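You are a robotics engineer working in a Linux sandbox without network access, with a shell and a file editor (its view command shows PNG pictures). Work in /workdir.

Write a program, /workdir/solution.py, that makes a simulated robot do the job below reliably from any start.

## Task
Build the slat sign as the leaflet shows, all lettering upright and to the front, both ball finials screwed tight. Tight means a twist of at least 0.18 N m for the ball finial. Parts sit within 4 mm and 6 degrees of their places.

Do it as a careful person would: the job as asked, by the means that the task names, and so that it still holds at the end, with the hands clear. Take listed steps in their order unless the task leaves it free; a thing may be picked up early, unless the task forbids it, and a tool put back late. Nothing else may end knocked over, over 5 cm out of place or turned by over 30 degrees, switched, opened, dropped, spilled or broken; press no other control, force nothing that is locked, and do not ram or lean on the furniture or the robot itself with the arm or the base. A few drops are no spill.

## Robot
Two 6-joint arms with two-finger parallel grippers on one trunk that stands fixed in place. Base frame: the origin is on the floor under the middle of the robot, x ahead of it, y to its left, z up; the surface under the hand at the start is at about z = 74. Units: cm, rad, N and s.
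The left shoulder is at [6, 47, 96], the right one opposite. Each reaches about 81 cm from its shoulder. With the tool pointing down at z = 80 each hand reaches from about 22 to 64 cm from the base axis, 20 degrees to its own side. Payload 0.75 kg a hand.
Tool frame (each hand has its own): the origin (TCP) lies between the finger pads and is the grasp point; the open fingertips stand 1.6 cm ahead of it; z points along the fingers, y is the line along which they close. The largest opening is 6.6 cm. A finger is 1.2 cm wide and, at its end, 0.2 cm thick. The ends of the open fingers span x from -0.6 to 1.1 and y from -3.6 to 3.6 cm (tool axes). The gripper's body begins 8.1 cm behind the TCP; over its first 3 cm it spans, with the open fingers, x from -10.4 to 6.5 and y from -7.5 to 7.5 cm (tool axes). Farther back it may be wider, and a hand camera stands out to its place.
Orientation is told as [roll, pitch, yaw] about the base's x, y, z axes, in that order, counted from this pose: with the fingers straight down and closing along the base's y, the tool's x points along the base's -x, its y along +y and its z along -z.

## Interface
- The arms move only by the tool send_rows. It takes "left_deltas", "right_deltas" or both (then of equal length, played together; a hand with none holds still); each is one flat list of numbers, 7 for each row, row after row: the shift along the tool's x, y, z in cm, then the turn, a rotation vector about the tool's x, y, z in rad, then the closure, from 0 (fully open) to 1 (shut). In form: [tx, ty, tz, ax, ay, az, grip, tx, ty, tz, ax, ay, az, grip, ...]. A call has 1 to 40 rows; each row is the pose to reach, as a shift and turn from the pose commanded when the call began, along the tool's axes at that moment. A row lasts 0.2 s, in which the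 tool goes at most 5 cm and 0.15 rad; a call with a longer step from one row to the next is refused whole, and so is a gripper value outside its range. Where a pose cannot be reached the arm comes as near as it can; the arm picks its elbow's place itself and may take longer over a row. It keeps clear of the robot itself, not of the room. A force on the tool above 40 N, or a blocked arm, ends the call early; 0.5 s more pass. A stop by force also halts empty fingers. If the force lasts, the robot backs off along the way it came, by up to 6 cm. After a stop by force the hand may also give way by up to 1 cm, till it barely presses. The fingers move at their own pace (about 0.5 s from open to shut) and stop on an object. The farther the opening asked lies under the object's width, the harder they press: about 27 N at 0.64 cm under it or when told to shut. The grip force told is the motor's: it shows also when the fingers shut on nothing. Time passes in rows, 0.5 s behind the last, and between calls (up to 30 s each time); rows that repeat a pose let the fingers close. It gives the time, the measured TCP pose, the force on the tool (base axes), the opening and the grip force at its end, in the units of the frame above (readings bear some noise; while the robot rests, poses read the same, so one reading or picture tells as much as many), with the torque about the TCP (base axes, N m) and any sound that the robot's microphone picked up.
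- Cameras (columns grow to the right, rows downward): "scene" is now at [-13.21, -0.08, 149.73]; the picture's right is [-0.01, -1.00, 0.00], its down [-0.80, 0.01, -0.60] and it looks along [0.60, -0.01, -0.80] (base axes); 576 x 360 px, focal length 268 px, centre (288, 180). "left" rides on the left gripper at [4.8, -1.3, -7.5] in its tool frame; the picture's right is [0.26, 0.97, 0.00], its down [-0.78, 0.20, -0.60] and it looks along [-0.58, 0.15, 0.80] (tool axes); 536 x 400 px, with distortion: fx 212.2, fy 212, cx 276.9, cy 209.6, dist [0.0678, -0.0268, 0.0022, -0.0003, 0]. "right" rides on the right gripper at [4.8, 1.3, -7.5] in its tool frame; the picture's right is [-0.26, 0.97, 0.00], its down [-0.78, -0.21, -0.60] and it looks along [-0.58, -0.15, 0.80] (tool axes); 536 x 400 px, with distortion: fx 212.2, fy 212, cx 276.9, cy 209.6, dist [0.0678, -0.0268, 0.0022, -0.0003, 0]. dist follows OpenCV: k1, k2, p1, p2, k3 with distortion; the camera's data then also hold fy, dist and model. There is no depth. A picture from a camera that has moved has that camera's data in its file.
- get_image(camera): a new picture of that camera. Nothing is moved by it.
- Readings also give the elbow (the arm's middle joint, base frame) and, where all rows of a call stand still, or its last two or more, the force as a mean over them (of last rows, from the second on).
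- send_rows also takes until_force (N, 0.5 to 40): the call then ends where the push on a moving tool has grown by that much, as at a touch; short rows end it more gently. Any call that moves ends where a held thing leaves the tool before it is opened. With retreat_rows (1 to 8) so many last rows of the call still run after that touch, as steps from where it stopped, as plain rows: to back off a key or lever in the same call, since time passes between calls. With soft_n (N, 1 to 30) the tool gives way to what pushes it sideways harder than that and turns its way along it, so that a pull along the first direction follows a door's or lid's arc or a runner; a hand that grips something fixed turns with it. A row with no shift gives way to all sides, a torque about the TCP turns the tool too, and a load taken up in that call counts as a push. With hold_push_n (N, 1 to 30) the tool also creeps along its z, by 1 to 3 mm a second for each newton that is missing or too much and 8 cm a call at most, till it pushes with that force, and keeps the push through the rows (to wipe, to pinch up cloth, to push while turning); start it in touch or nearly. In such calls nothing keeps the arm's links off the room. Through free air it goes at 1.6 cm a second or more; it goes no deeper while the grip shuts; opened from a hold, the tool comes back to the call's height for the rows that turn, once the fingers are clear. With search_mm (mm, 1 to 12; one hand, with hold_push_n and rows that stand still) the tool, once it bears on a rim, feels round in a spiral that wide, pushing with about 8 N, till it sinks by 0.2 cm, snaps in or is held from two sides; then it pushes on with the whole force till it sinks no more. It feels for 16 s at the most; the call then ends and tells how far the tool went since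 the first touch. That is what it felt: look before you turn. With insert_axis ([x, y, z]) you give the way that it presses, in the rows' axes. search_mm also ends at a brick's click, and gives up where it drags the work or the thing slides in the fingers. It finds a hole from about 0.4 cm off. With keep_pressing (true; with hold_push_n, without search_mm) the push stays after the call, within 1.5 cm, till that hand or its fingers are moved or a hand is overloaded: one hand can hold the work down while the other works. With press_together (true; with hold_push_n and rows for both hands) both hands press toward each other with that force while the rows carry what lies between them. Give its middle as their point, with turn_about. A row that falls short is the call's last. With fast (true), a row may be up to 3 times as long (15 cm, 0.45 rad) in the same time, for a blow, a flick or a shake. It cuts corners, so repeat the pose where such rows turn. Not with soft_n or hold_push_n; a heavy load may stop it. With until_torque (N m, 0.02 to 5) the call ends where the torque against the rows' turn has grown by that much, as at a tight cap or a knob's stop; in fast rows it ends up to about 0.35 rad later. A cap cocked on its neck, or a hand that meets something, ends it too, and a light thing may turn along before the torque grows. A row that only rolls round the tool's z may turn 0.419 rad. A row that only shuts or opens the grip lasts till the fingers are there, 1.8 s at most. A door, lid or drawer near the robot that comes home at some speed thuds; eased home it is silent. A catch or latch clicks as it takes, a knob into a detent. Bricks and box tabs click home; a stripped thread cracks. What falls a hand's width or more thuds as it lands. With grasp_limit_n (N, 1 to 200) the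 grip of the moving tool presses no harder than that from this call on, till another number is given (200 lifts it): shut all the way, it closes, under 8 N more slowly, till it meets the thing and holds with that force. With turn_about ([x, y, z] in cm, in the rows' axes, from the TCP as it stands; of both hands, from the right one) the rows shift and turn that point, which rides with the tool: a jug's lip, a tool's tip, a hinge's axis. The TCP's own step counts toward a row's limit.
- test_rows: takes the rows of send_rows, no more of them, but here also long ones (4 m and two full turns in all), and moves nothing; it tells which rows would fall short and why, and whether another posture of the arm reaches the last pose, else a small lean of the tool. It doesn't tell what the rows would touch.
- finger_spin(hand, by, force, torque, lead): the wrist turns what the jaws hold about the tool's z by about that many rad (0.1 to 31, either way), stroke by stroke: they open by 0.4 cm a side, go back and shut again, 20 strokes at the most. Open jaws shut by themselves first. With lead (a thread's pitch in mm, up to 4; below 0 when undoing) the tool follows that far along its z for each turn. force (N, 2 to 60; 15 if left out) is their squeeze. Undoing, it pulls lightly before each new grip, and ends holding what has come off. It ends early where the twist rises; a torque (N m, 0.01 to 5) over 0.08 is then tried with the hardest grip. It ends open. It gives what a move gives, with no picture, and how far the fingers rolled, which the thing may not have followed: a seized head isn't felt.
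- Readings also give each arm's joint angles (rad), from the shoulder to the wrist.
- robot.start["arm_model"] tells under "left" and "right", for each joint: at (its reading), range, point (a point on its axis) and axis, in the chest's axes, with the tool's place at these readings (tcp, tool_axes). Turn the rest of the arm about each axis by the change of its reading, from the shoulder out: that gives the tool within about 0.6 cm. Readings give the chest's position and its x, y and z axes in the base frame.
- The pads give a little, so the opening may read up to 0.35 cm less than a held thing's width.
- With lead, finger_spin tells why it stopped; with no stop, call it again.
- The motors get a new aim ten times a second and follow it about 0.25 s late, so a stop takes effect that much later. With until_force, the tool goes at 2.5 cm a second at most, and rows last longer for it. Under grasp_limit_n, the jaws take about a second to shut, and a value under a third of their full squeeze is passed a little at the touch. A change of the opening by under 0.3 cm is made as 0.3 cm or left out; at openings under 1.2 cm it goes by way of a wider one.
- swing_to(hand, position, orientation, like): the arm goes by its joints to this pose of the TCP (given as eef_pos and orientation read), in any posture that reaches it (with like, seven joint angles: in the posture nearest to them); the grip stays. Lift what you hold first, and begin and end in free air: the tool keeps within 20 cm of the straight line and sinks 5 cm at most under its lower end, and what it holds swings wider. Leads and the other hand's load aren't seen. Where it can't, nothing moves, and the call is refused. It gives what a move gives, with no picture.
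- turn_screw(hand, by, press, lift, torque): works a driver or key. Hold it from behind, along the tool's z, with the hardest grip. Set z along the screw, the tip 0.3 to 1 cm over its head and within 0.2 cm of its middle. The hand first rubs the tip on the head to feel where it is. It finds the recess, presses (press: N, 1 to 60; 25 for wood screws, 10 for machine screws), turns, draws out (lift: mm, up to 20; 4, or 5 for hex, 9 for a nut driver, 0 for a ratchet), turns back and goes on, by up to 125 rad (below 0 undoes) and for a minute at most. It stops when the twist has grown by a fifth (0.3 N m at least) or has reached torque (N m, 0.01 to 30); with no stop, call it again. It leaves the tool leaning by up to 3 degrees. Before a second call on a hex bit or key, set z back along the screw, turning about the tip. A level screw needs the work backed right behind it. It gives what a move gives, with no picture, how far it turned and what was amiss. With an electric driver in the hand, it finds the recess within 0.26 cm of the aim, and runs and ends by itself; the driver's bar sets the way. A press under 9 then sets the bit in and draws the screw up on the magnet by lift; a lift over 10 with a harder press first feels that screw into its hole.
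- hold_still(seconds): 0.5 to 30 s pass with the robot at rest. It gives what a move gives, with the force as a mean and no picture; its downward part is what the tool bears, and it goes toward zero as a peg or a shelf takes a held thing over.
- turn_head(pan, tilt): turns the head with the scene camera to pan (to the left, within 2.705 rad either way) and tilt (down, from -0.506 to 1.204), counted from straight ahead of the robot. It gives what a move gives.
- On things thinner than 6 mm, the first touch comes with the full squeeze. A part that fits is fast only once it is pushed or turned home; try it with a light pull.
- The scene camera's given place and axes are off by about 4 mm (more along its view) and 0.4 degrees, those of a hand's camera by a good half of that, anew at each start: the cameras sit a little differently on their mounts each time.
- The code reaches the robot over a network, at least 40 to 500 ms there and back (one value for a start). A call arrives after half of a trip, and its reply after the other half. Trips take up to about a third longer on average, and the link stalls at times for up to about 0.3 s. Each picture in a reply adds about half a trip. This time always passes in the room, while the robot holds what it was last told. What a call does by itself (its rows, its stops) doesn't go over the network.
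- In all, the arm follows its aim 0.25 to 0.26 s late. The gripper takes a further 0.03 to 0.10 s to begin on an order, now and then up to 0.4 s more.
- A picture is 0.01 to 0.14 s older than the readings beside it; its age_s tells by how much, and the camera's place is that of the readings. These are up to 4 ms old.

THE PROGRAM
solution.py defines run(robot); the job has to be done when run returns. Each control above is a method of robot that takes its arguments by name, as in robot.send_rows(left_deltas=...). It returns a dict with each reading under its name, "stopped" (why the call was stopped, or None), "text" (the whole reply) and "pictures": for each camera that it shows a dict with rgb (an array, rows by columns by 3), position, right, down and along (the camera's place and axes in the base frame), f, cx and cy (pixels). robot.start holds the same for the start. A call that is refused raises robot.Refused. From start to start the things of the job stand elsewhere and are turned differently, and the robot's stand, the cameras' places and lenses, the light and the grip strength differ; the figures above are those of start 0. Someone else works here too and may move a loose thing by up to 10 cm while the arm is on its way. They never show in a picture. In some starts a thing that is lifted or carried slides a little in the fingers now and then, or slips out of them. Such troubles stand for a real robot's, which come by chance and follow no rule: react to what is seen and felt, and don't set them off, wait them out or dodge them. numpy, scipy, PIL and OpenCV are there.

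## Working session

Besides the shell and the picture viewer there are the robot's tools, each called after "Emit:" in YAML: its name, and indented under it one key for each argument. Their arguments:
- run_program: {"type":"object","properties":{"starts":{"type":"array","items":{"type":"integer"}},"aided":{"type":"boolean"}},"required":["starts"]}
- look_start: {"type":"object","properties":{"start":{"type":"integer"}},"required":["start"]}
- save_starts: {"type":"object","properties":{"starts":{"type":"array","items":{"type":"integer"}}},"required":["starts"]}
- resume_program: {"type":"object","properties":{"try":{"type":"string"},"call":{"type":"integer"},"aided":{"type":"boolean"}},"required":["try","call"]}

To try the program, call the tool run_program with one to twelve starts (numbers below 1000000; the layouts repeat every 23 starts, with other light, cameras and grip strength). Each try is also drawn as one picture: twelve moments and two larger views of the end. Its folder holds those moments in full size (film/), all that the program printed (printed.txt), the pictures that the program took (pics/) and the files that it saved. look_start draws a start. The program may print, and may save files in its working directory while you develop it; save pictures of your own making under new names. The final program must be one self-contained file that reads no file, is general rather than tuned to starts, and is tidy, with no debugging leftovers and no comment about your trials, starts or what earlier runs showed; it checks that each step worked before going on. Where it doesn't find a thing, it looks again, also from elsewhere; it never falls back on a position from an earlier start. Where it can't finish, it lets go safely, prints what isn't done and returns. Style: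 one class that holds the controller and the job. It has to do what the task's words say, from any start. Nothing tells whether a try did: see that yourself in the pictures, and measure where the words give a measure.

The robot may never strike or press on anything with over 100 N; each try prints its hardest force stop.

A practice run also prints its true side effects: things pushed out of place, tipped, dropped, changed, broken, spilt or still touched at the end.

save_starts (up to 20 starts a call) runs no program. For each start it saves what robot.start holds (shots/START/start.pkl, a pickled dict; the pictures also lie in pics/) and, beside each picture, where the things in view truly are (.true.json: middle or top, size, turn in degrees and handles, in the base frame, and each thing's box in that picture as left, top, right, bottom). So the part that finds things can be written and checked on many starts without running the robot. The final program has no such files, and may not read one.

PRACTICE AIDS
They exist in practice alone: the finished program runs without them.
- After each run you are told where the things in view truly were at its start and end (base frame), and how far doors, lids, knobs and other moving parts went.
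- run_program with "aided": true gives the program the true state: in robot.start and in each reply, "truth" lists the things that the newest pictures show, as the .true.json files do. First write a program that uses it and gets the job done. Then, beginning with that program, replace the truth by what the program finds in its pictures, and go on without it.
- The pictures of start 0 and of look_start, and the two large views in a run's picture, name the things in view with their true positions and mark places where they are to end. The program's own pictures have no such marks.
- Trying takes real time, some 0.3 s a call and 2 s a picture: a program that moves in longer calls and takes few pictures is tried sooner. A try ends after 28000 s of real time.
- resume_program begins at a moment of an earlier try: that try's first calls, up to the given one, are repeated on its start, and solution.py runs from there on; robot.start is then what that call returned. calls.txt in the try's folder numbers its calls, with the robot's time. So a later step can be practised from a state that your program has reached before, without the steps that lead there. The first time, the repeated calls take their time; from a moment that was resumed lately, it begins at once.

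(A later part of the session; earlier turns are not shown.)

```bash
cd /workdir && cat src/00_head* src/10_geo* src/40_frames* src/45_look*
```

```text
"""Builds the slat sign with two arms.

Parts, arms and cameras are frames in one tree, with one joint Gaussian over their errors. Each
picture corrects it by laying the edges of the parts' known shapes on the edges that show. Moves
are planned in joint space against the same shapes. Units are cm, rad, N and s.
"""
import heapq
import itertools
from types import SimpleNamespace

import cv2
import numpy as np
from scipy.ndimage import distance_transform_edt, map_coordinates
from scipy.optimize import linear_sum_assignment
from scipy.spatial import ConvexHull
from scipy.spatial.transform import Rotation

X, Y, Z = np.eye(3)
DEG = np.pi / 180
TABLE = 74.0

# The arms.
JOINTS = [0, 1, 3, 4, 5, 6]
UPPER_ARM, FOREARM, HAND = np.array([5.95, 0, 30.0]), 30.0, 19.97
LOWEST = np.array([-2.0, -1.7, 0.33, -2.4, 0.22, -2.95])
HIGHEST = np.array([2.0, 1.19, 2.95, 2.4, 2.1, 2.95])
MASSES = np.array([0.79, 0.32, 0.41, 0.115, 0.6])
GIVE = np.array([3, 3, 3, 12, 15, 30]) * 1e-3
STICKING = np.array([5.5, 12, 9, 2, 3, 6]) * 1e-3
WOBBLE = np.array([0.1] * 3 + [0.004] * 3)
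SLIP = np.array([0.15, 0.05, 0.15, 0.02, 0.03, 0.008])
SLIDE = np.array([1.3, 0, 1.3, 0, 0.2, 0])
NUDGE = np.array([0.3, 0.3, 0, 0, 0, 0.02])
LEVERS = np.array([45, 45, 35, 18, 20, 10])
OPEN = 6.6
FAR = 10.0
DOWN = np.diag([-1.0, 1.0, -1.0])
TIP = np.array([0.25, 0, 1.6])
LOOKOUTS = (33, 20, 99, 0, 0), (31, 10, 94, -75, 5), (44, 12, 100, -35, 25)

# The kit, and its order in the leaflet: slats from the bottom up, stars from left to right.
SLATS = ("green", "blue", "white", "yellow", "red")
STARS = ("red", "white", "blue")
FOOT_HEIGHT, POST_X, POST_HEIGHT, TENON, STUD = 3.6, 8.9, 18.7, 2.5, 2.4
BALL, STROKE, TIGHT, AMPLE_TWIST = 2.3 * Z, 5.6, 0.18, 0.26
SLAT_HEIGHT, SPACER_HEIGHT, RAIL_HEIGHT, STAR_PITCH = 2.9, 0.8, 1.4, 4.8

# Where both arms reach the top of the sign from above: the foot's x, y and yaw.
SITE = np.array([30.0, 0.0, -92 * DEG])
CHART_CORNER, CHART_CELL = np.array([21, -27, 0]), np.array([1.5, 1.5, 7.5 * DEG])
HAULS = np.r_[np.outer([3, 1.5], np.exp(2j * np.pi * np.arange(12) / 12)).ravel(), 0]
PIN_PRESS = 8.0

# Colours, as ranges of (brightness, red over green, blue over green), in logs against the table's.
TINTS = {
    "brown": ((-1.3, 0.0, -0.16), (-0.3, 0.28, 0.1)),
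    "wood": ((-1.2, -0.05, -0.45), (0.1, 0.25, -0.075)),
    "post": ((-1.4, 0.02, -0.6), (-0.17, 0.3, -0.11)),
    "dark": ((-4, -0.5, -0.35), (-0.62, 0.25, 0.5)),
    "black": ((-4, -0.7, -0.4), (-0.25, 0.3, 0.7)),
    "white": ((-0.6, -0.4, 0.05), (1.5, -0.04, 0.34)),
    "red": ((-2.2, 0.33, -0.4), (0.1, 3, 0.5)),
    "green": ((-2.2, -3, -0.45), (0.1, -0.22, 0.15)),
    "blue": ((-2.2, -2, 0.33), (0.2, 0, 3)),
    "yellow": ((-1.4, -0.15, -3), (0.4, 0.22, -0.36)),
}


def require(condition, trouble):
    if not condition:
        raise RuntimeError(trouble)


# ---------------------------------------------------------------------------------------------
# Poses and kinematics. Most of these functions take stacks of their arguments, too.

def unit(v):
    v = np.asarray(v, float)
    return v / np.maximum(np.linalg.norm(v, axis=-1, keepdims=True), 1e-12)


def length(v):
    return np.linalg.norm(v, axis=-1)


def wrap(angle, period=2 * np.pi):
    return (angle + period / 2) % period - period / 2


def rot(vector):
    """The matrix of a rotation vector."""
    vector = np.asarray(vector, float)
    matrices = Rotation.from_rotvec(vector.reshape(-1, 3)).as_matrix()
    return matrices.reshape(vector.shape + (3,))


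def pose(place=(0, 0, 0), axes=np.eye(3)):
    out = np.zeros(np.broadcast_shapes(np.shape(place)[:-1], np.shape(axes)[:-2]) + (4, 4))
    out[..., :3, :3], out[..., :3, 3], out[..., 3, 3] = axes, place, 1
    return out


def shift(x=0.0, y=0.0, z=0.0):
    return pose(np.stack(np.broadcast_arrays(x, y, z), -1))


def turn(axis, angle):
    return pose(axes=rot(np.multiply.outer(angle, axis)))


def upright(x, y, z, yaw):
    return shift(x, y, z) @ turn(Z, yaw)


def leaning(heading, lean, spin=0.0):
    """A tool that points down, leans toward a heading and is spun about its own axis."""
    return turn(Z, heading) @ turn(Y, -np.asarray(lean)) @ pose(axes=DOWN) @ turn(Z, spin)


def inv(t):
    back = np.swapaxes(t[..., :3, :3], -1, -2)
    return pose(-(back @ t[..., :3, 3:])[..., 0], back)


def apply(t, points):
    return np.asarray(points, float) @ np.swapaxes(t[..., :3, :3], -1, -2) + (
        t[..., None, :3, 3] if t.ndim > 2 else t[:3, 3])


def twist(t):
    """The shift and the rotation vector of a pose."""
    vectors = Rotation.from_matrix(t[..., :3, :3].reshape(-1, 3, 3)).as_rotvec()
    return np.concatenate([t[..., :3, 3], vectors.reshape(t.shape[:-2] + (3,))], -1)


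def untwist(v):
    v = np.asarray(v, float)
    return pose(v[..., :3], rot(v[..., 3:]))


def between(a, b, shares):
    """Poses on the straight way from one pose to another."""
    return a @ untwist(np.multiply.outer(shares, twist(inv(a) @ b)))


def screws(t):
    """How the six small motions of a frame look in the base frame."""
    axes = t[:3, :3]
    return np.block([[axes, np.cross(t[:3, 3], axes.T).T], [0 * axes, axes]])


def yaw_of(t):
    return np.arctan2(t[..., 1, 0], t[..., 0, 0])


def grid(*ranges):
    """All combinations of these values, as one flat array for each range."""
    return [g.ravel() for g in np.meshgrid(*ranges, indexing="ij")]


def joint_axes(side):
    return np.array([-side * Z, Y, Y, -side * Z, Y, -side * Z])


def chain(side, q):
    """The frames of the six joints and of the tool, seen from the shoulder (left: side = 1)."""
    steps = 0 * Z, 0 * Z, UPPER_ARM, FOREARM * Z, 0 * Z, 0 * Z
    frames = [np.eye(4)]
    for step, axis, angle in zip(steps, joint_axes(side), np.moveaxis(q, -1, 0)):
        frames.append(frames[-1] @ pose(step, rot(np.multiply.outer(angle, axis))))
    return np.stack(frames[1:] + [frames[-1] @ shift(z=HAND)], -3)


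def joints_for(side, tool):
    """The joint angles, elbow up, for a tool pose seen from the shoulder."""
    x, y, z = np.moveaxis(tool[..., :3, 3] - HAND * tool[..., :3, 2], -1, 0)
    upper, crank = length(UPPER_ARM), np.arctan2(UPPER_ARM[0], UPPER_ARM[2])
    cosine = (x * x + y * y + z * z - upper ** 2 - FOREARM ** 2) / (2 * upper * FOREARM)
    bend, swing = np.arccos(np.clip(cosine, -1, 1)), np.arctan2(y, x)
    lift = np.arctan2(np.hypot(x, y), z) - np.arctan2(np.sin(bend), upper / FOREARM + np.cos(bend))
    m = inv(turn(Z, swing) @ turn(Y, lift + bend)) @ tool
    return np.stack([-side * swing, lift - crank, bend + crank,
                     -side * np.arctan2(m[..., 1, 2], m[..., 0, 2]),
                     np.arccos(np.clip(m[..., 2, 2], -1, 1)),
                     -side * np.arctan2(m[..., 2, 1], -m[..., 2, 0])], -1)


def leeway(q):
    """How far a posture is from the nearest limit of the range that is used; below 0 beyond it."""
    return np.minimum(q - LOWEST, HIGHEST - q).min(-1)


def joint_screws(side, frames):
    axes = np.einsum("...jab,jb->...ja", frames[..., :6, :3, :3], joint_axes(side))
    return np.concatenate([np.cross(frames[..., :6, :3, 3], axes), axes], -1)


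def sag(side, q):
    """How far the arm's own weight turns each of its soft joints."""
    frames = chain(side, q)
    shoulder, elbow, wrist, tool = (frames[..., j, :3, 3] for j in (1, 2, 3, 6))
    middles = np.stack([0.3 * shoulder + 0.7 * elbow, 0.6 * elbow + 0.4 * wrist,
                        0.15 * elbow + 0.85 * wrist, 0.7 * wrist + 0.3 * tool,
                        0.53 * wrist + 0.47 * tool - frames[..., 6, :3, 0]], -2)
    weights = np.outer(MASSES, -9.81 * Z) + 0 * middles
    loads = np.concatenate([weights, np.cross(middles, weights)], -1)
    carried = np.triu(np.ones((6, 6)))[:, 1:] @ loads
    return GIVE * (joint_screws(side, frames) * carried).sum(-1) / 100


# ---------------------------------------------------------------------------------------------

class SignBuilder:
    """The controller and the job."""

    def __init__(self, robot):
        self.robot = robot
        self.nodes, self.cov = [], np.zeros((0, 0))
        self.random = np.random.default_rng(0)
        self.head = self.add("head")
        self.scene = self.add("scene", sigma=[0.4, 0.4, 0.6] + [0.007] * 3, parent=self.head)
        self.arms = self.left, self.right = self.add_arm("left", 1), self.add_arm("right", -1)
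        self.left.other, self.right.other = self.right, self.left
        self.add_room()
        self.add_kit()
        self.add_holds()
        self.built, self.part = [], self.foot
        self.read(robot.start)

    # ----------------------------------------------------------------------------- the frames

    def add(self, name, rest=np.eye(4), sigma=0, parent=None, form=None, **extra):
        """A new frame. It lies within about `sigma` of `rest`, as seen from its parent."""
        node = SimpleNamespace(**{"name": name, "shape": form, "known": True, "probes": [],
                                  "colour": None, "arm": None, "stances": np.eye(4)[None], **extra})
        node.slot = np.arange(6) + len(self.cov)
        self.cov = np.pad(self.cov, (0, 6))
        self.nodes.append(node)
        self.put(node, rest, sigma, parent)
        return node

    def add_arm(self, name, side):
        arm = SimpleNamespace(
            name=name, side=side, q=np.zeros(6), offsets=np.zeros(6), aim=None, closure=0.0,
            width=OPEN, hold=None, held=None, lens=None, drag=np.c_[np.zeros(6), STICKING],
            drag_cov=np.tile(np.diag([3e-3, 2e-3]) ** 2, (6, 1, 1)))
        shoulder = self.robot.start["arm_model"][name]["point"][1] + 96 * Z
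        arm.base = self.add("base", pose(shoulder), [0.45] * 3 + [0.002] * 3)
        arm.joints = self.add("joints", sigma=np.array([1.5, 1.5, 2, 4, 3, 3]) * DEG,
                              parent=arm.base, arm=arm)
        arm.hand = self.add("hand", sigma=WOBBLE, parent=arm.joints, form=hand_shape(side))
        arm.mount = self.add("mount", sigma=[0.22] * 3 + [0.005] * 3, parent=arm.hand)
        arm.camera = self.add(name, parent=arm.mount)
        arm.grasp = self.add("grasp", parent=arm.hand)
        arm.fingers = [self.add("finger", parent=arm.hand, form=finger_shape(s)) for s in (1, -1)]
        arm.links = [self.add("upper arm", form=shape([box((-3, -4, -4), (7, 4, 33))])),
                     self.add("forearm", form=shape([slab(3, 3.2, -3, 33)]))]
        arm.body = [arm.hand, *arm.fingers, *arm.links]
        return arm

    def add_room(self):
        self.table = self.add("table", form=shape([box((10, -150, 60), (150, 150, TABLE))], balls=[]))
        self.add("platform", form=shape([box((-40, -60, 60), (18.5, 60, 83.6)),
                                         box((-8, 37, 80), (17, 57, 100)),
                                         box((-8, -57, 80), (17, -37, 100))], balls=[]))
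        self.surroundings = self.add("other kits", form=surroundings_shape(34))

    def add_kit(self):
        def loose(name, form, probes=()):
            return self.add(name, turn(Z, -np.pi / 2), form=form, probes=list(probes), known=False)

        def stocked(name, form, probes, holder, places, colour=None):
            return [self.add(name, place, [0.06, 0.04, 0.03, 0.015, 0.004, 0.005], holder, form,
                             probes=probes, colour=colour) for place in places]

        span = np.linspace(-1, 1, 9)
        self.foot = loose("foot", foot_shape(), (
            spots("brown", 1, 10.5 * span, [-3, 0, 3], 3.6)
            + spots("dark", 0.4, [-POST_X, POST_X], 0, 3.6)
            + spots("brown", -0.5, 9 * span, [-6, 6], 3.6)
            + spots("brown", -0.3, [-13, 13], [-2, 2], 3.6)))
        self.label_seen = False
        self.rail = loose("cross rail", rail_shape(), (
            spots("wood", 1, [-10, -7.4, -6.3, -3, -1.8, 1.8, 3, 6.3, 7.4, 10], [-0.6, 0.6], 1.4)
            + spots("dark", 0.6, [-POST_X, -STAR_PITCH, 0, STAR_PITCH, POST_X], 0, 1.4)
            + spots("dark", -0.6, [-6.8, -2.4, 2.4, 6.8], 0, 1.4)
            + spots("wood", -0.8, 9 * span, [-3.2, 3.2], 1.4)
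            + spots("wood", -0.2, [-12.2, 12.2], 0, 1.4)))
        self.post_rack = loose("post rack", block_shape(7, 3, 3.2))
        self.posts = stocked(
            "post", post_shape(), spots("post", 1, [-0.7, 0.7], 0, [0, 2, 9, 16, 18.3])
            + spots("post", -0.5, [-2.8, 2.8], 0, [2, 16]) + spots("post", -0.5, 0, 0, [-4, 21.5]),
            self.post_rack, [upright(-4, 0, 3.2, 0), upright(4, 0, 3.2, np.pi)])
        self.slat_rack = loose("slat rack", rack_shape(6.4, 1.3))
        self.slats = stocked(
            "slat", strip_shape(SLAT_HEIGHT, 0.04), spots(None, 1, 7.8 * span, 0, 2.9)
            + spots(None, -0.4, [-9.6, 9.6], 0, 2.9),
            self.slat_rack, shift(0, 4.0 * np.arange(-2, 3), 0.5), SLATS)
        self.spacer_rack = loose("spacer rack", rack_shape(5, 1.6))
        self.spacers = stocked(
            "spacer", strip_shape(SPACER_HEIGHT, 0.05), spots("dark", 1, 7.8 * span, 0, 0.6)
            + spots("dark", -0.8, 7.8 * span[::2], [-1.9, 1.9], 0.6)
            + spots("dark", -0.2, [-9.4, 9.4], 0, 0.6),
            self.spacer_rack, shift(0, 3.9 * np.arange(-2, 3), 1.2), ("black",))
        self.finials = [loose("finial", finial_shape(), (
            spots("white", 1, [-0.6, 0, 0.6], [-0.6, 0, 0.6], 2.4)
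            + spots("white", -0.8, [-2.5, 2.5], [-1, 1], 2.4)
            + spots("white", -0.8, [-1, 1], [-2.5, 2.5], 2.4)
            + spots("red", -1, [-2, 2], [-2, 2], 2.4))) for _ in range(2)]
        self.star_rack = loose("star rack", block_shape(8.5, 2, 1.8))
        self.stars = stocked(
            "star", star_shape(), spots(None, 1, [-0.6, 0, 0.6], -0.4, [1.5, 2.3])
            + spots(None, -0.3, [-3.3, 3.3], -0.4, 1.5),
            self.star_rack, shift(7.0 * np.arange(-1, 2), 0, 1.8), STARS)
        self.leaflet = loose("leaflet", leaflet_shape(), (
            spots("white", 1, 21 * span, 0.6, 1) + spots("white", -1, 20 * span, -1.2, 0)
            + spots("white", -0.5, [-23, 23], 0.6, 1)))
        self.racks = [self.post_rack, self.slat_rack, self.spacer_rack, self.star_rack]
        self.parts = [self.foot, self.rail, *self.posts, *self.slats, *self.spacers,
                      *self.finials, *self.stars]

    def add_holds(self):
        """Gives each part the ways in which it can rest and be taken, also when it lies on a face."""
        def either(*sizes):
            return np.unique(np.outer([-1, 1], sizes))

        def flat(level, roll):
            return shift(z=level) @ turn(X, roll * DEG) @ shift(z=-0.4)

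        leans, offsets = either(0, 5, 10, 15, 20, 27, 30), either(0, 1.5, 3, 3.8, 4.5)
        tilts, rolls = either(*range(0, 16, 3)), turn(X, np.array([0, -90, 90, -45, 45]) * DEG)
        rail = [holds_of(2.4, 4.6, 3, either(0, 1.75, 3.5), 0.45, 2, leans, either(0, 8))]
        spacer = [holds_of(0.8, 2.6, 2.5, offsets, 0.15, 2, leans, tilts[1::2])]
        slat = [holds_of(0.8, 2.6, 4.5, offsets, 1.7, 2, leans, tilts)]
< truncated lines 335-404 >
...    and all(link.known for link in lineage(node))]

    def children(self, node):
        return [other for other in self.nodes if other.parent is node]

    # -------------------------------------------------------------------------------- looking

    def read(self, reply):
        """Takes over the readings of a reply."""
        self.reply = reply
        for arm in self.arms:
            axes = Rotation.from_euler("xyz", reply[arm.name + "_orientation"]).as_matrix() @ DOWN
            tool = pose(reply[arm.name + "_eef_pos"], axes)
            if arm.lens is None:
                picture = reply["pictures"][arm.name]
                arm.lens = arm.mount.rest = inv(tool) @ camera_pose(picture)
                arm.view, arm.shoulder = view_of(picture, arm.camera), arm.base.rest
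            arm.width = reply[arm.name + "_grip_width"]
            arm.fingers[0].rest, arm.fingers[1].rest = shift(y=np.array([0.5, -0.5]) * arm.width)
            self.moved(arm, tool)
        self.refresh()

    def moved(self, arm, tool):
        q = joints_for(arm.side, inv(arm.shoulder) @ tool)
        keep = np.exp(-length(q - arm.q) / 0.7)
        arm.hand.rest = untwist(keep * twist(arm.hand.rest))
        self.loosen(arm.hand, WOBBLE * np.sqrt(1 - keep ** 2), keep)
        arm.q = q

    def picture(self, arm=None):
        """A new view from a hand's camera, or else from the head's."""
        name = arm.name if arm else "scene"
        picture = self.robot.get_image(camera=name)["pictures"][name]
        if arm:
            self.moved(arm, camera_pose(picture) @ inv(arm.lens))
            self.put(arm.camera, np.eye(4), [0.008] * 3 + [0.0005] * 3, arm.mount)
        else:
            self.head.rest = camera_pose(picture)
        self.refresh()
        return view_of(picture, arm.camera if arm else self.scene)

    def blockers(self, *but):
        return self.things(but=[self.table, self.surroundings, *but])

    def tint(self, view):
        """Gives a view its colours, taken against the bare table's."""
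        if view.tints is None:
            points = np.stack(grid(np.arange(20, 70, 1.5), np.arange(-50, 34, 1.5), TABLE), 1)
            pixels, shown = project(view, points)
            shown[shown] = ~hidden(view.camera.world[:3, 3], points[shown], self.blockers())
            pixels = pixels[shown] if shown.sum() > 20 else pixels
            logs = np.log((view.image + 8) / (np.median(sample(view.image, pixels), 0) + 8))
            view.tints = np.float32(logs @ np.array([[1 / 3, 1, 0], [1 / 3, -1, -1], [1 / 3, 0, 1]]))

    def tints_at(self, view, frame, points):
        """The tints at those of these points of a frame that show; None if few do."""
        self.tint(view)
        points = apply(frame.world, points)
        pixels, shown = project(view, points)
        shown &= ~hidden(view.camera.world[:3, 3], points, self.blockers(frame))
        return sample(view.tints, pixels[shown]) if shown.sum() >= max(2, len(points) / 4) else None

    def motions(self, view, nodes):
        """The errors that bear on a view of these nodes, and how each node moves with them."""
        motions = np.array([self.motion(node) for node in nodes]) - self.motion(view.camera)
        used = np.flatnonzero((np.abs(motions).max((0, 1)) > 1e-9) & (self.cov.diagonal() > 0))
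        return used, motions[:, :, used]

    def guesses(self, view, nodes):
        """A few sets of errors that lay the nodes' edges near those in the picture."""
        marks = marks_of(view, nodes, self.blockers())
        if marks.weights.sum() < 3:
            return []
        used, motions = self.motions(view, nodes)
        pixels, rows = trace(view, marks)
        pick = np.searchsorted(np.cumsum(marks.weights), np.linspace(0.002, 0.998, 300)
                               * marks.weights.sum())
        variances, axes = np.linalg.eigh(self.cov[np.ix_(used, used)])
        scales = np.sqrt(variances.clip(1e-14))
        moves = rows[pick] @ motions[marks.owner[pick]] @ (axes * scales)
        ways = np.linalg.eigh(np.tensordot(moves, moves, ((0, 1), (0, 1))))[1][:, :-7:-1]
        mixes = best_mixes(view, pixels[pick], marks.normals[pick], moves @ ways)
        return [self.cov[:, used] @ (axes / scales) @ ways @ mix for mix in mixes]

    def fit(self, view, nodes, errors, radii=(4, 3, 2.5, 2, 1.5)):
        """Refines errors till the nodes' edges lie on the picture's. Nothing is taken over yet."""
        self.refresh(errors)
        marks = marks_of(view, nodes, self.blockers())
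        if not len(marks.owner):
            return None
        shown = marks.totals
        used, motions = self.motions(view, nodes)
        cov, motions = self.cov[np.ix_(used, used)], motions[marks.owner]
        for radius in radii:
            pixels, rows = trace(view, marks)
            rows = np.einsum("nk,nka,nam->nm", marks.normals, rows, motions, optimize=True)
            miss, strength = edges_near(view, pixels, marks, radius)
            goal = miss + rows @ errors[used]
            for _ in range(4):
                trust = marks.trust * strength / (1 + (miss / (0.45 * radius)) ** 2) ** 2
                gain = rows.T @ (rows * trust[:, None])
                pull = np.linalg.solve(np.eye(len(used)) + gain @ cov, rows.T @ (goal * trust))
                miss = goal - rows @ (cov @ pull)
            errors = self.cov[:, used] @ pull
            self.refresh(errors)
        agreed = np.bincount(marks.owner, marks.weights * strength * np.exp(-(miss / 0.9) ** 2),
                             len(nodes))
        surprise = pull @ cov @ pull
        return SimpleNamespace(errors=errors, used=used, gain=gain, pull=pull, surprise=surprise,
                               shown=shown, shares=agreed / (shown + 2),
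                               merit=(agreed.sum() - 0.15 * surprise) / (shown.sum() + 5))

    def best_fit(self, view, nodes):
        fits = [self.fit(view, nodes, errors) for errors in self.guesses(view, nodes)]
        self.refresh()
        return max(filter(None, fits), key=lambda fit: fit.merit, default=None)

    def suspect(self, view, nodes, fit, frames, part=None):
        """Tries whether these (frame, sigma) are far off. If that fits clearly better, they are loosened.

        A part in a hand is sought by itself, and if it fits poorly, also turned between the pads.
        """
        cov, self.cov = self.cov, np.zeros_like(self.cov)
        for frame, sigma in frames:
            self.loosen(frame, sigma)
        extra, starts, fits = self.cov, [0 * fit.errors], [fit]
        if part:
            pivots = [0, -0.25, 0.25, -0.5, 0.5] if fit.shares[index(part, nodes)] < 0.55 else [0]
            starts = fit.errors + np.outer(pivots, np.eye(len(cov))[part.parent.slot[4]])
        for start in starts:
            self.refresh(start)
            self.cov = extra if part else cov + extra
            guesses = self.guesses(view, [part] if part else nodes)
            self.cov = cov + extra
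            fits += filter(None, (self.fit(view, nodes, start + errors) for errors in guesses))
        bold, self.cov = max(fits, key=lambda fit: fit.merit), cov
        if bold.merit > fit.merit + 0.01 and (bold.shares > np.maximum(fit.shares + 0.07, 0.55)).any():
            print('   suspect', [f.name for f, _ in frames], fit.shown.astype(int), fit.shares, bold.shares, [(bold.errors - fit.errors)[f.slot] for f, _ in frames]) #D
            self.cov[bold.used, bold.used] += (1.5 * extra.diagonal()[bold.used] * bold.pull) ** 2
            fit = self.fit(view, nodes, bold.errors, (2, 1.5)) or fit
        self.refresh()
        return fit

    def wary_fit(self, view, nodes):
        """The best fit, also if a part has slid in a hand, a thing was nudged or an arm has strayed."""
        fit = self.best_fit(view, nodes)
        for arm in self.arms:
            if fit and among(arm.held, nodes) and fit.shares[index(arm.held, nodes)] < 0.85:
                fit = self.suspect(view, nodes, fit, [(arm.grasp, SLIDE)], arm.held)
        if fit and (fit.shares[fit.shown > 20] < 0.75).any():
            roots = [node for node in self.parts + self.racks if node.parent is None
                     and any(among(node, lineage(other)) for other in nodes)]
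            fit = self.suspect(view, nodes, fit, [(arm.hand, 3 * WOBBLE) for arm in self.arms]
                               + [(root, NUDGE) for root in roots])
        return fit

    def observe(self, view, nodes, search=True, least=0.42):
        """Corrects all frames by what a view shows of these nodes; returns those that it confirms."""
        nodes = [node for node in nodes if among(node, self.things())]
        if not nodes:
            return []
        fit = self.wary_fit(view, nodes) if search else self.fit(view, nodes, np.zeros(len(self.cov)))
        self.shares = fit and (round(float(fit.surprise)), fit.shares, fit.shown.astype(int)) #D
        if fit and fit.surprise < 60:
            nodes = [n for n, shown, share in zip(nodes, fit.shown, fit.shares)
                     if shown > 3.5 and share > least]
            fit = nodes and self.fit(view, nodes, fit.errors, (2, 1.5))
            if fit:
                across = self.cov[:, fit.used]
                self.cov = self.cov - across @ np.linalg.solve(
                    np.eye(len(fit.used)) + fit.gain @ across[fit.used], fit.gain @ across.T)
                self.cov = (self.cov + self.cov.T) / 2
                self.refresh(fit.errors, commit=True)
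                return nodes
        self.refresh()
        return []

    def candidates(self, view, thing, reach, fallen):
        """Yields (match, pose, whether it lies on something) where a thing's colours show in a view."""
        self.tint(view)
        members = [thing] + self.children(thing)
        middle = apply(thing.world, thing.shape.middle)[:2]
        area = (middle, (reach, reach)) if reach else ((52, -6), (32, 42))
        others = self.things(but=[self.table, self.surroundings, *members, *self.left.body, *self.right.body])
        twins = [other for other in others if other.name == thing.name]
        for stance in thing.stances if fallen else thing.stances[:1]:
            probes = [(apply(inv(thing.world) @ member.world, point).round(2),
                       (colour,) if colour else member.colour, weight) for member in members
                      for point, colour, weight in probes_of(member, stance if member is thing else np.eye(4))]
            span = 180 if fallen and not among(thing, self.slats) else 90
            yaws = np.arange(-span, span, 3) * DEG + yaw_of(thing.world)
            yaws = yaws[:1] if among(thing, self.finials) and stance[2, 2] > 0.99 else yaws
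            kept = 0
            for match, x, y, yaw in likely_places(view, probes, *area, yaws, 8):
                place = upright(x, y, TABLE, yaw) @ stance
                points, radii = apply(place, thing.shape.balls[:, :3]), thing.shape.balls[:, 3]
                raised = (gaps(points, others) < radii / 2).any()
                taken = (gaps(points, twins) < 1).mean() > 0.7 if fallen else raised
                foreign = not reach and gaps(place[:3, 3], [self.surroundings]) < 0
                if match > (0.35 if fallen else 0.2) and kept < 3 and not taken and not foreign:
                    kept += 1
                    yield match, shift(z=0.7 * raised) @ place, raised

    def find(self, view, thing, reach=None, fallen=False):
        """Searches a view for a thing on the table: all over, or this far round its last place."""
        outlined = [member for member in [thing] + self.children(thing) if len(member.shape.edges)]
        before, cov, options = vars(thing).copy(), self.cov, []
        for match, place, raised in list(self.candidates(view, thing, reach, fallen)):
            self.cov = np.zeros_like(cov)
            self.lay(thing, place, 0.9, raised)
            fit = self.best_fit(view, outlined)
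            if fit:
                self.refresh(fit.errors)
                options.append((match + fit.merit - 0.1 * raised, thing.world, raised))
                if fallen: print('   option', match, fit.merit, raised, twist(thing.world)) #D
        self.cov = cov.copy()
        if options:
            _, place, raised = max(options, key=lambda option: option[0])
            self.lay(thing, place, 4, raised)
            if self.observe(view, outlined, search=False):
                return True
        vars(thing).update(before)
        self.cov = cov
        self.refresh()
        return False

    def lay(self, thing, place, sigma, raised=False):
        """Takes a thing to rest near this place: on the table, or on whatever lies there."""
        if not raised:
            stance = thing.stances[(thing.stances[:, 2, :3] @ place[2, :3]).argmax()]
            floor = place @ inv(stance)
            place = upright(*floor[:2, 3], TABLE, yaw_of(floor)) @ stance
        self.put(thing, place, [0, 0, 0, 0.001, 0.0005, 0])
        spin = 0 if among(thing, self.finials) and place[2, 2] > 0.99 else sigma / 12
        self.unsettle(thing, [sigma, sigma, 0.01 + 0.6 * raised, 0.1 * raised, 0.1 * raised, spin])
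        thing.known = True
        self.refresh()

    def read_label(self, view):
        """Turns the foot's frame so that the label is at its front, if a long side shows well."""
        foot = self.foot
        sight = unit(apply(inv(foot.world), view.camera.world[:3, 3]) - 1.8 * Z)
        middle, ends = (
            self.tints_at(view, foot, np.stack(grid(xs, 4.3 * np.sign(sight[1]), [1.4, 2.2]), 1))
            for xs in (np.linspace(-6, 6, 13), [-10, -9, 9, 10]))
        if not self.label_seen and abs(sight[1]) > 0.3 and middle is not None and ends is not None:
            brighter = np.median(middle[:, 0]) - np.median(ends[:, 0])
            self.label_seen = not 0.15 < brighter < 0.35
            if self.label_seen and (brighter > 0.25) == (sight[1] > 0):
                self.hang(foot, None, foot.world @ turn(Z, np.pi))

    def name_colours(self, view, parts, colours):
        """Tells coloured parts apart, and lists them in the order of these colours."""
        tints = [self.tints_at(view, part, [point for point, _, weight in part.probes if weight > 0])
                 for part in parts]
        if any(tint is None for tint in tints):
            return False
        matches = np.array([[likeness(tint, colour).mean() for tint in tints] for colour in colours])
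        rows, order = linear_sum_assignment(matches, maximize=True)
        if np.sort(matches[rows, order])[1] < 0.4:
            return False
        parts[:] = [parts[i] for i in order]
        for part, colour in zip(parts, colours):
            part.colour, part.name = (colour,), f"{colour} {part.name}"
        return True

    def look(self, arm, nodes):
        """Takes a picture with a hand's camera; returns those of these nodes that it confirms."""
        return self.observe(self.picture(arm), nodes)
```

```bash
cd /workdir && sed -n 125,198p src/40_frames.py; cat src/50_move.py
```

```text
        slat += [holds_of(2.9, 3.9, 4, offsets, 0.25, 2, either(0, 15, 30, 40, 50),
                          base=flat(1.45, roll), lengthwise=True) for roll in (-90, 90)]
        finial = [holds_of(2.8, 4.8, 4, 0, 2.35, 16, range(0, 61, 10), pads=0.1 * X, lengthwise=True)]
        star = [holds_of(0.8, 3, 2.5, 0, 1.3, 2, leans, tilts),
                holds_of(2.55, 3.6, 3, 0, [0.3, 0.45], 2, either(10, 20, 30, 40),
                         base=flat(0.8, 90) @ turn(Z, np.pi / 2), lengthwise=True)]
        for parts, turns, holds in (
                ([self.rail], rolls[:1], rail), (self.spacers, rolls[:1], spacer),
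                (self.slats, rolls, slat), (self.stars, rolls[:2], star),
                (self.finials, turn(X, [0, 73 * DEG]), finial),
                (self.posts, turn(Y, np.pi / 2) @ turn(Z, np.arange(4) * np.pi / 2), [post_holds()])):
            for part in parts:
                part.stances, part.holds = stances(part.shape, turns), holds

    def put(self, node, rest, sigma, parent=None):
        """Gives a frame a new place, and forgets all else about it."""
        node.rest, node.parent = rest, parent
        node.world = (parent.world if parent else np.eye(4)) @ rest
        self.loosen(node, sigma, 0)

    def loosen(self, node, sigma, keep=1.0):
        """Adds doubt about a frame's place, and keeps only a share of the former error."""
        self.cov[node.slot] *= keep
        self.cov[:, node.slot] *= keep
        self.cov[node.slot, node.slot] += np.square(sigma)

    def unsettle(self, node, sigma):
        """Adds doubt that is given along and about the base's axes."""
        self.loosen(node, (np.reshape(sigma, (2, 3)) @ np.abs(node.world[:3, :3])).ravel())

    def hang(self, node, parent, world=None):
        """Hangs a frame on another one, where it is."""
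        world = node.world if world is None else world
        change = np.eye(len(self.cov))
        change[node.slot] = np.linalg.solve(screws(world), self.motion(node) - self.motion(parent))
        self.cov = change @ self.cov @ change.T
        node.parent, node.rest = parent, inv(parent.world) @ world if parent else world
        self.refresh()

    def motion(self, node):
        """How a frame moves, in the base frame, with each of the errors."""
        out = np.zeros((6, len(self.cov)))
        for link in lineage(node):
            out[:, link.slot] = link.screws if link.arm else screws(link.world)
        return out

    def doubt(self, node, seen_from=None):
        """The standard errors of a frame along and about its own axes."""
        rows = np.linalg.solve(screws(node.world), self.motion(node) - self.motion(seen_from))
        return np.sqrt(np.abs(np.diag(rows @ self.cov @ rows.T)))

    def refresh(self, errors=None, commit=False):
        """Works out where all frames lie, with these errors made good."""
        errors = np.zeros(len(self.cov)) if errors is None else errors
        for node, step in zip(self.nodes, untwist(errors.reshape(-1, 6))):
            if node.arm:
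                arm, offsets = node.arm, node.arm.offsets + errors[node.slot]
                frames = arm.base.world @ chain(arm.side, arm.q + offsets)
                node.world, node.screws = frames[6], joint_screws(arm.side, frames).T
                arm.links[0].rest, arm.links[1].rest = frames[1:3]
                arm.offsets = offsets if commit else arm.offsets
            else:
                local = node.rest @ step
                node.world = node.parent.world @ local if node.parent else local
                node.rest = local if commit else node.rest

    def things(self, but=()):
        """All solid frames whose place is known."""
        return [node for node in self.nodes if node.shape and not among(node, but)
                and all(link.known for link in lineage(node))]

    def children(self, node):
        return [other for other in self.nodes if other.parent is node]

    # --------------------------------------------------------------------------------- moving

    def posture(self, arm, tools):
        """The joint readings at which the hand truly is at these poses."""
        return joints_for(arm.side, inv(arm.base.world) @ tools @ inv(arm.hand.rest)) - arm.offsets

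    def clearance(self, arm, q, ignore=(), width=None):
        """How much room the arm and its load have in each of these postures."""
        frames = arm.base.world @ chain(arm.side, np.reshape(q, (-1, 6)) + arm.offsets)
        spare = np.array([0, 0, 0, 1])
        half = (arm.width if width is None else width) / 2
        balls = [finger.shape.balls + (0, side * half, 0, 0)
                 for finger, side in zip(arm.fingers, (1, -1))]
        balls.append(arm.hand.shape.balls + 0.3 * spare)
        if arm.held and not among(arm.held, ignore):
            load = arm.held.shape.balls
            balls.append(np.c_[apply(inv(arm.hand.world) @ arm.held.world, load[:, :3]), load[:, 3]])
        balls, forearm = np.concatenate(balls), arm.links[1].shape.balls + spare
        points = np.concatenate([apply(frames[:, 6], balls[:, :3]),
                                 apply(frames[:, 2], forearm[:, :3])], 1)
        room = np.minimum(gaps(points, self.things([*arm.body, *arm.other.body, arm.held, *ignore])),
                          gaps(points, [n for n in arm.other.body if not among(n, ignore)]) - 1.5)
        return (room - np.r_[balls[:, 3], forearm[:, 3]]).min(1)

    def choose(self, arm, paths, costs, need=0.1, enough=1.0, count=1, stretch=0.0, **options):
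        """The cheapest of these joint paths that are in reach and have room, as {index: cost}."""
        reach = leeway(paths).min(1) + stretch
        costs = costs + 600 * np.maximum(0.2 - reach, 0) ** 2
        order = np.flatnonzero((reach > 0) & (np.abs(np.diff(paths, axis=1)) < 0.6).all((1, 2)))
        order, totals = order[np.argsort(costs[order])], {}
        for batch in np.array_split(order, len(order) // 60 + 1):
            if not len(batch) or (np.array([*totals.values()]) <= costs[batch[0]]).sum() >= count:
                break
            room = self.clearance(arm, paths[batch], **options).reshape(len(batch), -1).min(1)
            totals.update({i: costs[i] + 10 * max(1 - r / enough, 0)
                           for i, r in zip(batch, room) if r > need})
        return {i: totals[i] for i in sorted(totals, key=totals.get)[:count]}

    def route(self, arm, goal):
        """Joint postures that lead to a goal through free air, or None."""
        ends = np.array([arm.q, goal])
        tools = (arm.base.world @ chain(arm.side, ends + arm.offsets))[:, 6]
        ups, backs = grid([0, 5, 12, 22], [0, 5, 12])
        lifts = self.posture(arm, shift(z=ups[1:]) @ tools[:, None] @ shift(z=-backs[1:]))
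        strays = (ends[0] + self.random.random((120, 1)) * (ends[1] - ends[0])
                  + self.random.normal(size=(120, 6)) * (0.3, 0.3, 0.3, 0.4, 0.4, 0.5)
                  - (0, 0.25, 0.1, 0, 0, 0))
        stops = np.concatenate([lifts.reshape(-1, 6), strays])
        stops = stops[leeway(stops) > 0]
        stops = np.concatenate([ends, stops[self.clearance(arm, stops) > 1.5]])
        spans = length((stops[:, None] - stops) * LEVERS)
        tight = self.clearance(arm, ends)

        def free(a, b):
            way = np.linspace(stops[a], stops[b], int(spans[a, b] / 1.2) + 2)
            need = (tight + 0.12 * length((way[:, None] - ends) * LEVERS)).min(1).clip(max=2) - 0.15
            return all((self.clearance(arm, way[k]) > need[k]).all()
                       for k in (slice(len(way) // 2 % 5, None, 5), slice(None)))

        queue, done = [(0.0, 0.0, [0])], set()
        for _ in range(1500):
            while queue and queue[0][2][-1] in done:
                heapq.heappop(queue)
            if not queue:
                break
            _, cost, way = heapq.heappop(queue)
            if len(way) == 1 or free(*way[-2:]):
                if way[-1] == 1:
                    return stops[way]
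                done.add(way[-1])
                for stop in set(range(len(stops))) - done:
                    total = cost + spans[way[-1], stop] + 3
                    heapq.heappush(queue, (total + 1.3 * spans[stop, 1], total, way + [stop]))
        return None

    def send(self, arm, aims, **options):
        """Commands these poses, seen from the shoulder; tells whether nothing stopped the arm."""
        require(leeway(joints_for(arm.side, aims)).min() > -0.07, "a move is out of reach")
        rows = [arm.aim]
        for aim in aims:
            step = length(twist(inv(rows[-1]) @ aim).reshape(2, 3)) / (4.5, 0.14)
            rows += list(between(rows[-1], aim, np.linspace(0, 1, int(step.max()) + 2)[1:]))
        for batch in np.array_split(rows[1:], len(rows) // 40 + 1):
            deltas = np.c_[twist(inv(arm.aim) @ batch), np.full(len(batch), arm.closure)]
            self.read(self.robot.send_rows(**{arm.name + "_deltas": deltas.ravel().tolist()}, **options))
            arm.aim = chain(arm.side, arm.q)[6] if self.reply["stopped"] else batch[-1]
            if arm.held and arm.width < arm.hold.width / 2:
                self.lose(arm)
            if self.reply["stopped"]:
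                return False
        return True

    def lose(self, arm):
        """Breaks off when a part has slipped out. Near its former place, it may have dropped back."""
        part, arm.held = arm.held, None
        parent, rest = part.home
        if parent and length((parent.world @ rest - part.world)[:2, 3]) < 2:
            self.put(part, rest, [0.3, 0.1, 0.1, 0.1, 0.02, 0.02], parent)
        else:
            self.put(part, part.world, 0)
            part.known = False
        raise RuntimeError(f"the {part.name} slipped out")

    def aims(self, arm, q, heading=None, force=0 * Z, point=TIP):
        """The poses to command for these joint angles, with sag and friction made good.

        The joints are to move with this heading, and a point in the tool's frame is to bear a force.
        """
        frames = arm.base.world @ chain(arm.side, q + arm.offsets)
        moment = np.cross(apply(frames[..., 6, :, :], [point])[..., 0, :], force)
        wrench = np.concatenate([force + 0 * moment, moment], -1)
        lead = GIVE * np.einsum("...ja,...a->...j", joint_screws(arm.side, frames), wrench) / 100
        heading = np.clip(lead / 0.003, -1, 1) if heading is None else heading
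        lead += arm.drag[:, 0] + heading * arm.drag[:, 1] - sag(arm.side, q)
        return chain(arm.side, q + lead)[..., 6, :, :]

    def follow(self, arm, way, pace=2.6, force=0 * Z):
        """Moves through these postures, `pace` cm a row, with the fingertips bearing this force."""
        start = arm.q
        way = np.concatenate([[start], np.reshape(way, (-1, 6))])
        marks = np.r_[0, np.cumsum(length(np.diff(way, axis=0) * LEVERS) + 1e-9)]
        shares = np.linspace(0, 1, int(1.25 * marks[-1] / pace) + 2)
        shares = np.interp(np.r_[shares, 1], [0, 0.12, 0.85, 1], [0, 0.06, 0.94, 1])
        path = np.stack([np.interp(shares * marks[-1], marks, joint) for joint in way.T], 1)
        steps = np.diff(path, axis=0)
        steps[-1] = steps[-2]
        heading = np.clip(steps * len(steps) / 0.003, -1, 1)
        done = self.send(arm, self.aims(arm, path[1:], heading, force))
        if done and not force.any():
            self.learn_drag(arm, start, heading[-1], arm.aim)
        return done

    def slide(self, arm, step, point=None, pace=0.5, free=True):
        """Shifts a point that rides with the hand; returns by how much it fell short.

        The aim is not turned, which keeps the wrist steady. A joint stays put till its aim leaves
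        a band of friction, so the aims are sought at which such joints take the point there.
        """
        point = arm.hand.world[:3, 3] if point is None else point
        start, local = arm.q, apply(inv(arm.joints.world), point)
        count = int(length(step) / pace) + 1
        steps = np.outer(np.r_[1:count + 1, count] / count, step)
        aims = pose(arm.aim[:3, 3] + steps, arm.aim[:3, :3])
        lag = sag(arm.side, joints_for(arm.side, aims)) - arm.drag[:, 0]
        for _ in range(50):
            rests = joints_for(arm.side, aims) + lag
            q = np.clip(start, rests - arm.drag[:, 1], rests + arm.drag[:, 1])
            tools = arm.base.world @ chain(arm.side, q + arm.offsets)[:, 6]
            aims[:, :3, 3] += 0.7 * np.clip(point + steps - apply(tools, [local])[:, 0], -0.3, 0.3)
        ending = [aims[-1], aims[-1], self.eased(arm, aims[-1], q[-1])]
        if self.send(arm, np.array([*aims, *ending]) if free else aims) and free:
            self.learn_drag(arm, start, np.sign(arm.q - start), aims[-1])
        return point + step - apply(arm.joints.world, local)

    def eased(self, arm, aim, q):
        """Shifts an aim so that joints at these angles lie deep in their bands, and do not creep on."""
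        *shifted, now = joints_for(arm.side, pose(0.1 * np.eye(4, 3)) @ aim)
        lags, weights = now + sag(arm.side, q) - arm.drag[:, 0] - q, arm.drag[:, 1] ** -0.5
        return pose(0.1 * np.linalg.lstsq(((now - shifted) * weights).T, lags * weights, None)[0]) @ aim

    def learn_drag(self, arm, start, heading, aim):
        """Updates each joint's steady lag and its band of friction after a move through free air."""
        change = min(1.0, length(arm.q - start) / 0.6)
        arm.drag_cov += np.diag([1.5e-3, 1e-3]) ** 2 * (change + 0.1)
        lags = joints_for(arm.side, aim) + sag(arm.side, arm.q) - arm.q
        for j, (steady, band) in enumerate(arm.drag):
            slid = abs(arm.q[j] - start[j]) > 0.003 and abs(heading[j]) > 0.9
            if slid or abs(lags[j] - steady) > band:
                row = np.array([1, np.sign(heading[j] if slid else lags[j] - steady)])
                gain = arm.drag_cov[j] @ row / (row @ arm.drag_cov[j] @ row + 2e-3 ** 2)
                arm.drag[j] += gain * np.clip(lags[j] - row @ arm.drag[j], -0.008, 0.008)
                arm.drag_cov[j] -= np.outer(gain, row @ arm.drag_cov[j])
        arm.drag[:, 1] = arm.drag[:, 1].clip(0.5 * STICKING, 2 * STICKING)

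    def press(self, arm, force, point=None):
        """Draws the aim ahead till a point on the hand bears this force; returns how it moved."""
        point = apply(arm.hand.world, TIP) if point is None else point
        local = apply(inv(arm.joints.world), point)
        aim = self.aims(arm, arm.q, None, force, local)
        self.send(arm, between(arm.aim, aim, [0.3, 0.6, 0.85, 1, 1]))
        return apply(arm.joints.world, local) - point

    def steer(self, arm, tool, pace=1.0):
        """Moves the hand straight to a pose."""
        way = self.posture(arm, between(arm.hand.world, tool, np.linspace(0, 1, 9)[1:]))
        return self.follow(arm, way, pace)

    def settle(self, arm, node, goal, points, within=0.05, tilt=0.03, tries=8):
        """Brings the hand, or the part in it, to a pose in free air; mostly these points of it count.

        It returns how far they stay off sideways.
        """
        for left in range(tries, -1, -1):
            places = apply(node.world, points)
            misses = apply(goal, points) - places
            step, sideways = misses.mean(0), length(misses[:, :2]).max()
            turned = (length(twist(inv(node.world) @ goal)[3:]) > tilt * (1 + 0.3 * (tries - left))
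                      or length((misses - step)[:, :2]).max() > 0.9 * within)
            if not left or (not turned and sideways < within and abs(step[2]) < 3 * within):
                return sideways
            if turned and left > 2:
                self.steer(arm, goal @ inv(node.world) @ arm.hand.world)
            else:
                self.slide(arm, step, places.mean(0))

    def roll(self, arm, angle):
        """Turns the wrist alone, about the tool's z; tells whether nothing stopped it."""
        angles = np.linspace(0, angle, int(abs(angle) / 0.4) + 2)[1:]
        rows = np.outer(angles, np.eye(7)[5]) + arm.closure * np.eye(7)[6]
        self.read(self.robot.send_rows(**{arm.name + "_deltas": rows.ravel().tolist()}))
        arm.aim = chain(arm.side, arm.q)[6] if self.reply["stopped"] else arm.aim @ turn(Z, angle)
        return not self.reply["stopped"]

    def travel(self, arm, goal):
        """Goes to a posture by a free way; tells whether it got there."""
        way = self.route(arm, goal) if leeway(goal) > -0.04 else None
        return way is not None and self.follow(arm, way[1:])

    def park(self, arm):
        """Draws an arm back to its own side, out of the head's view of the work."""
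        goal = self.posture(arm, pose((24, 52 * arm.side, 107), DOWN))
        return length(goal - arm.q) < 0.15 or self.travel(arm, goal)

    def anchor(self, arm, place):
        """Sends an arm to a place by its joints, which also makes its commanded pose known."""
        self.read(self.robot.swing_to(hand=arm.name, position=list(place), orientation=[0, 0, 0]))
        arm.aim = inv(arm.shoulder) @ pose(place, DOWN)

    def grip(self, arm, width):
        """Sets the fingers' opening; 0 shuts them with full force."""
        arm.closure = 1 - width / OPEN
        rows = [0.0] * 6 + [arm.closure]
        self.read(self.robot.send_rows(**{arm.name + "_deltas": rows * 2}))
```

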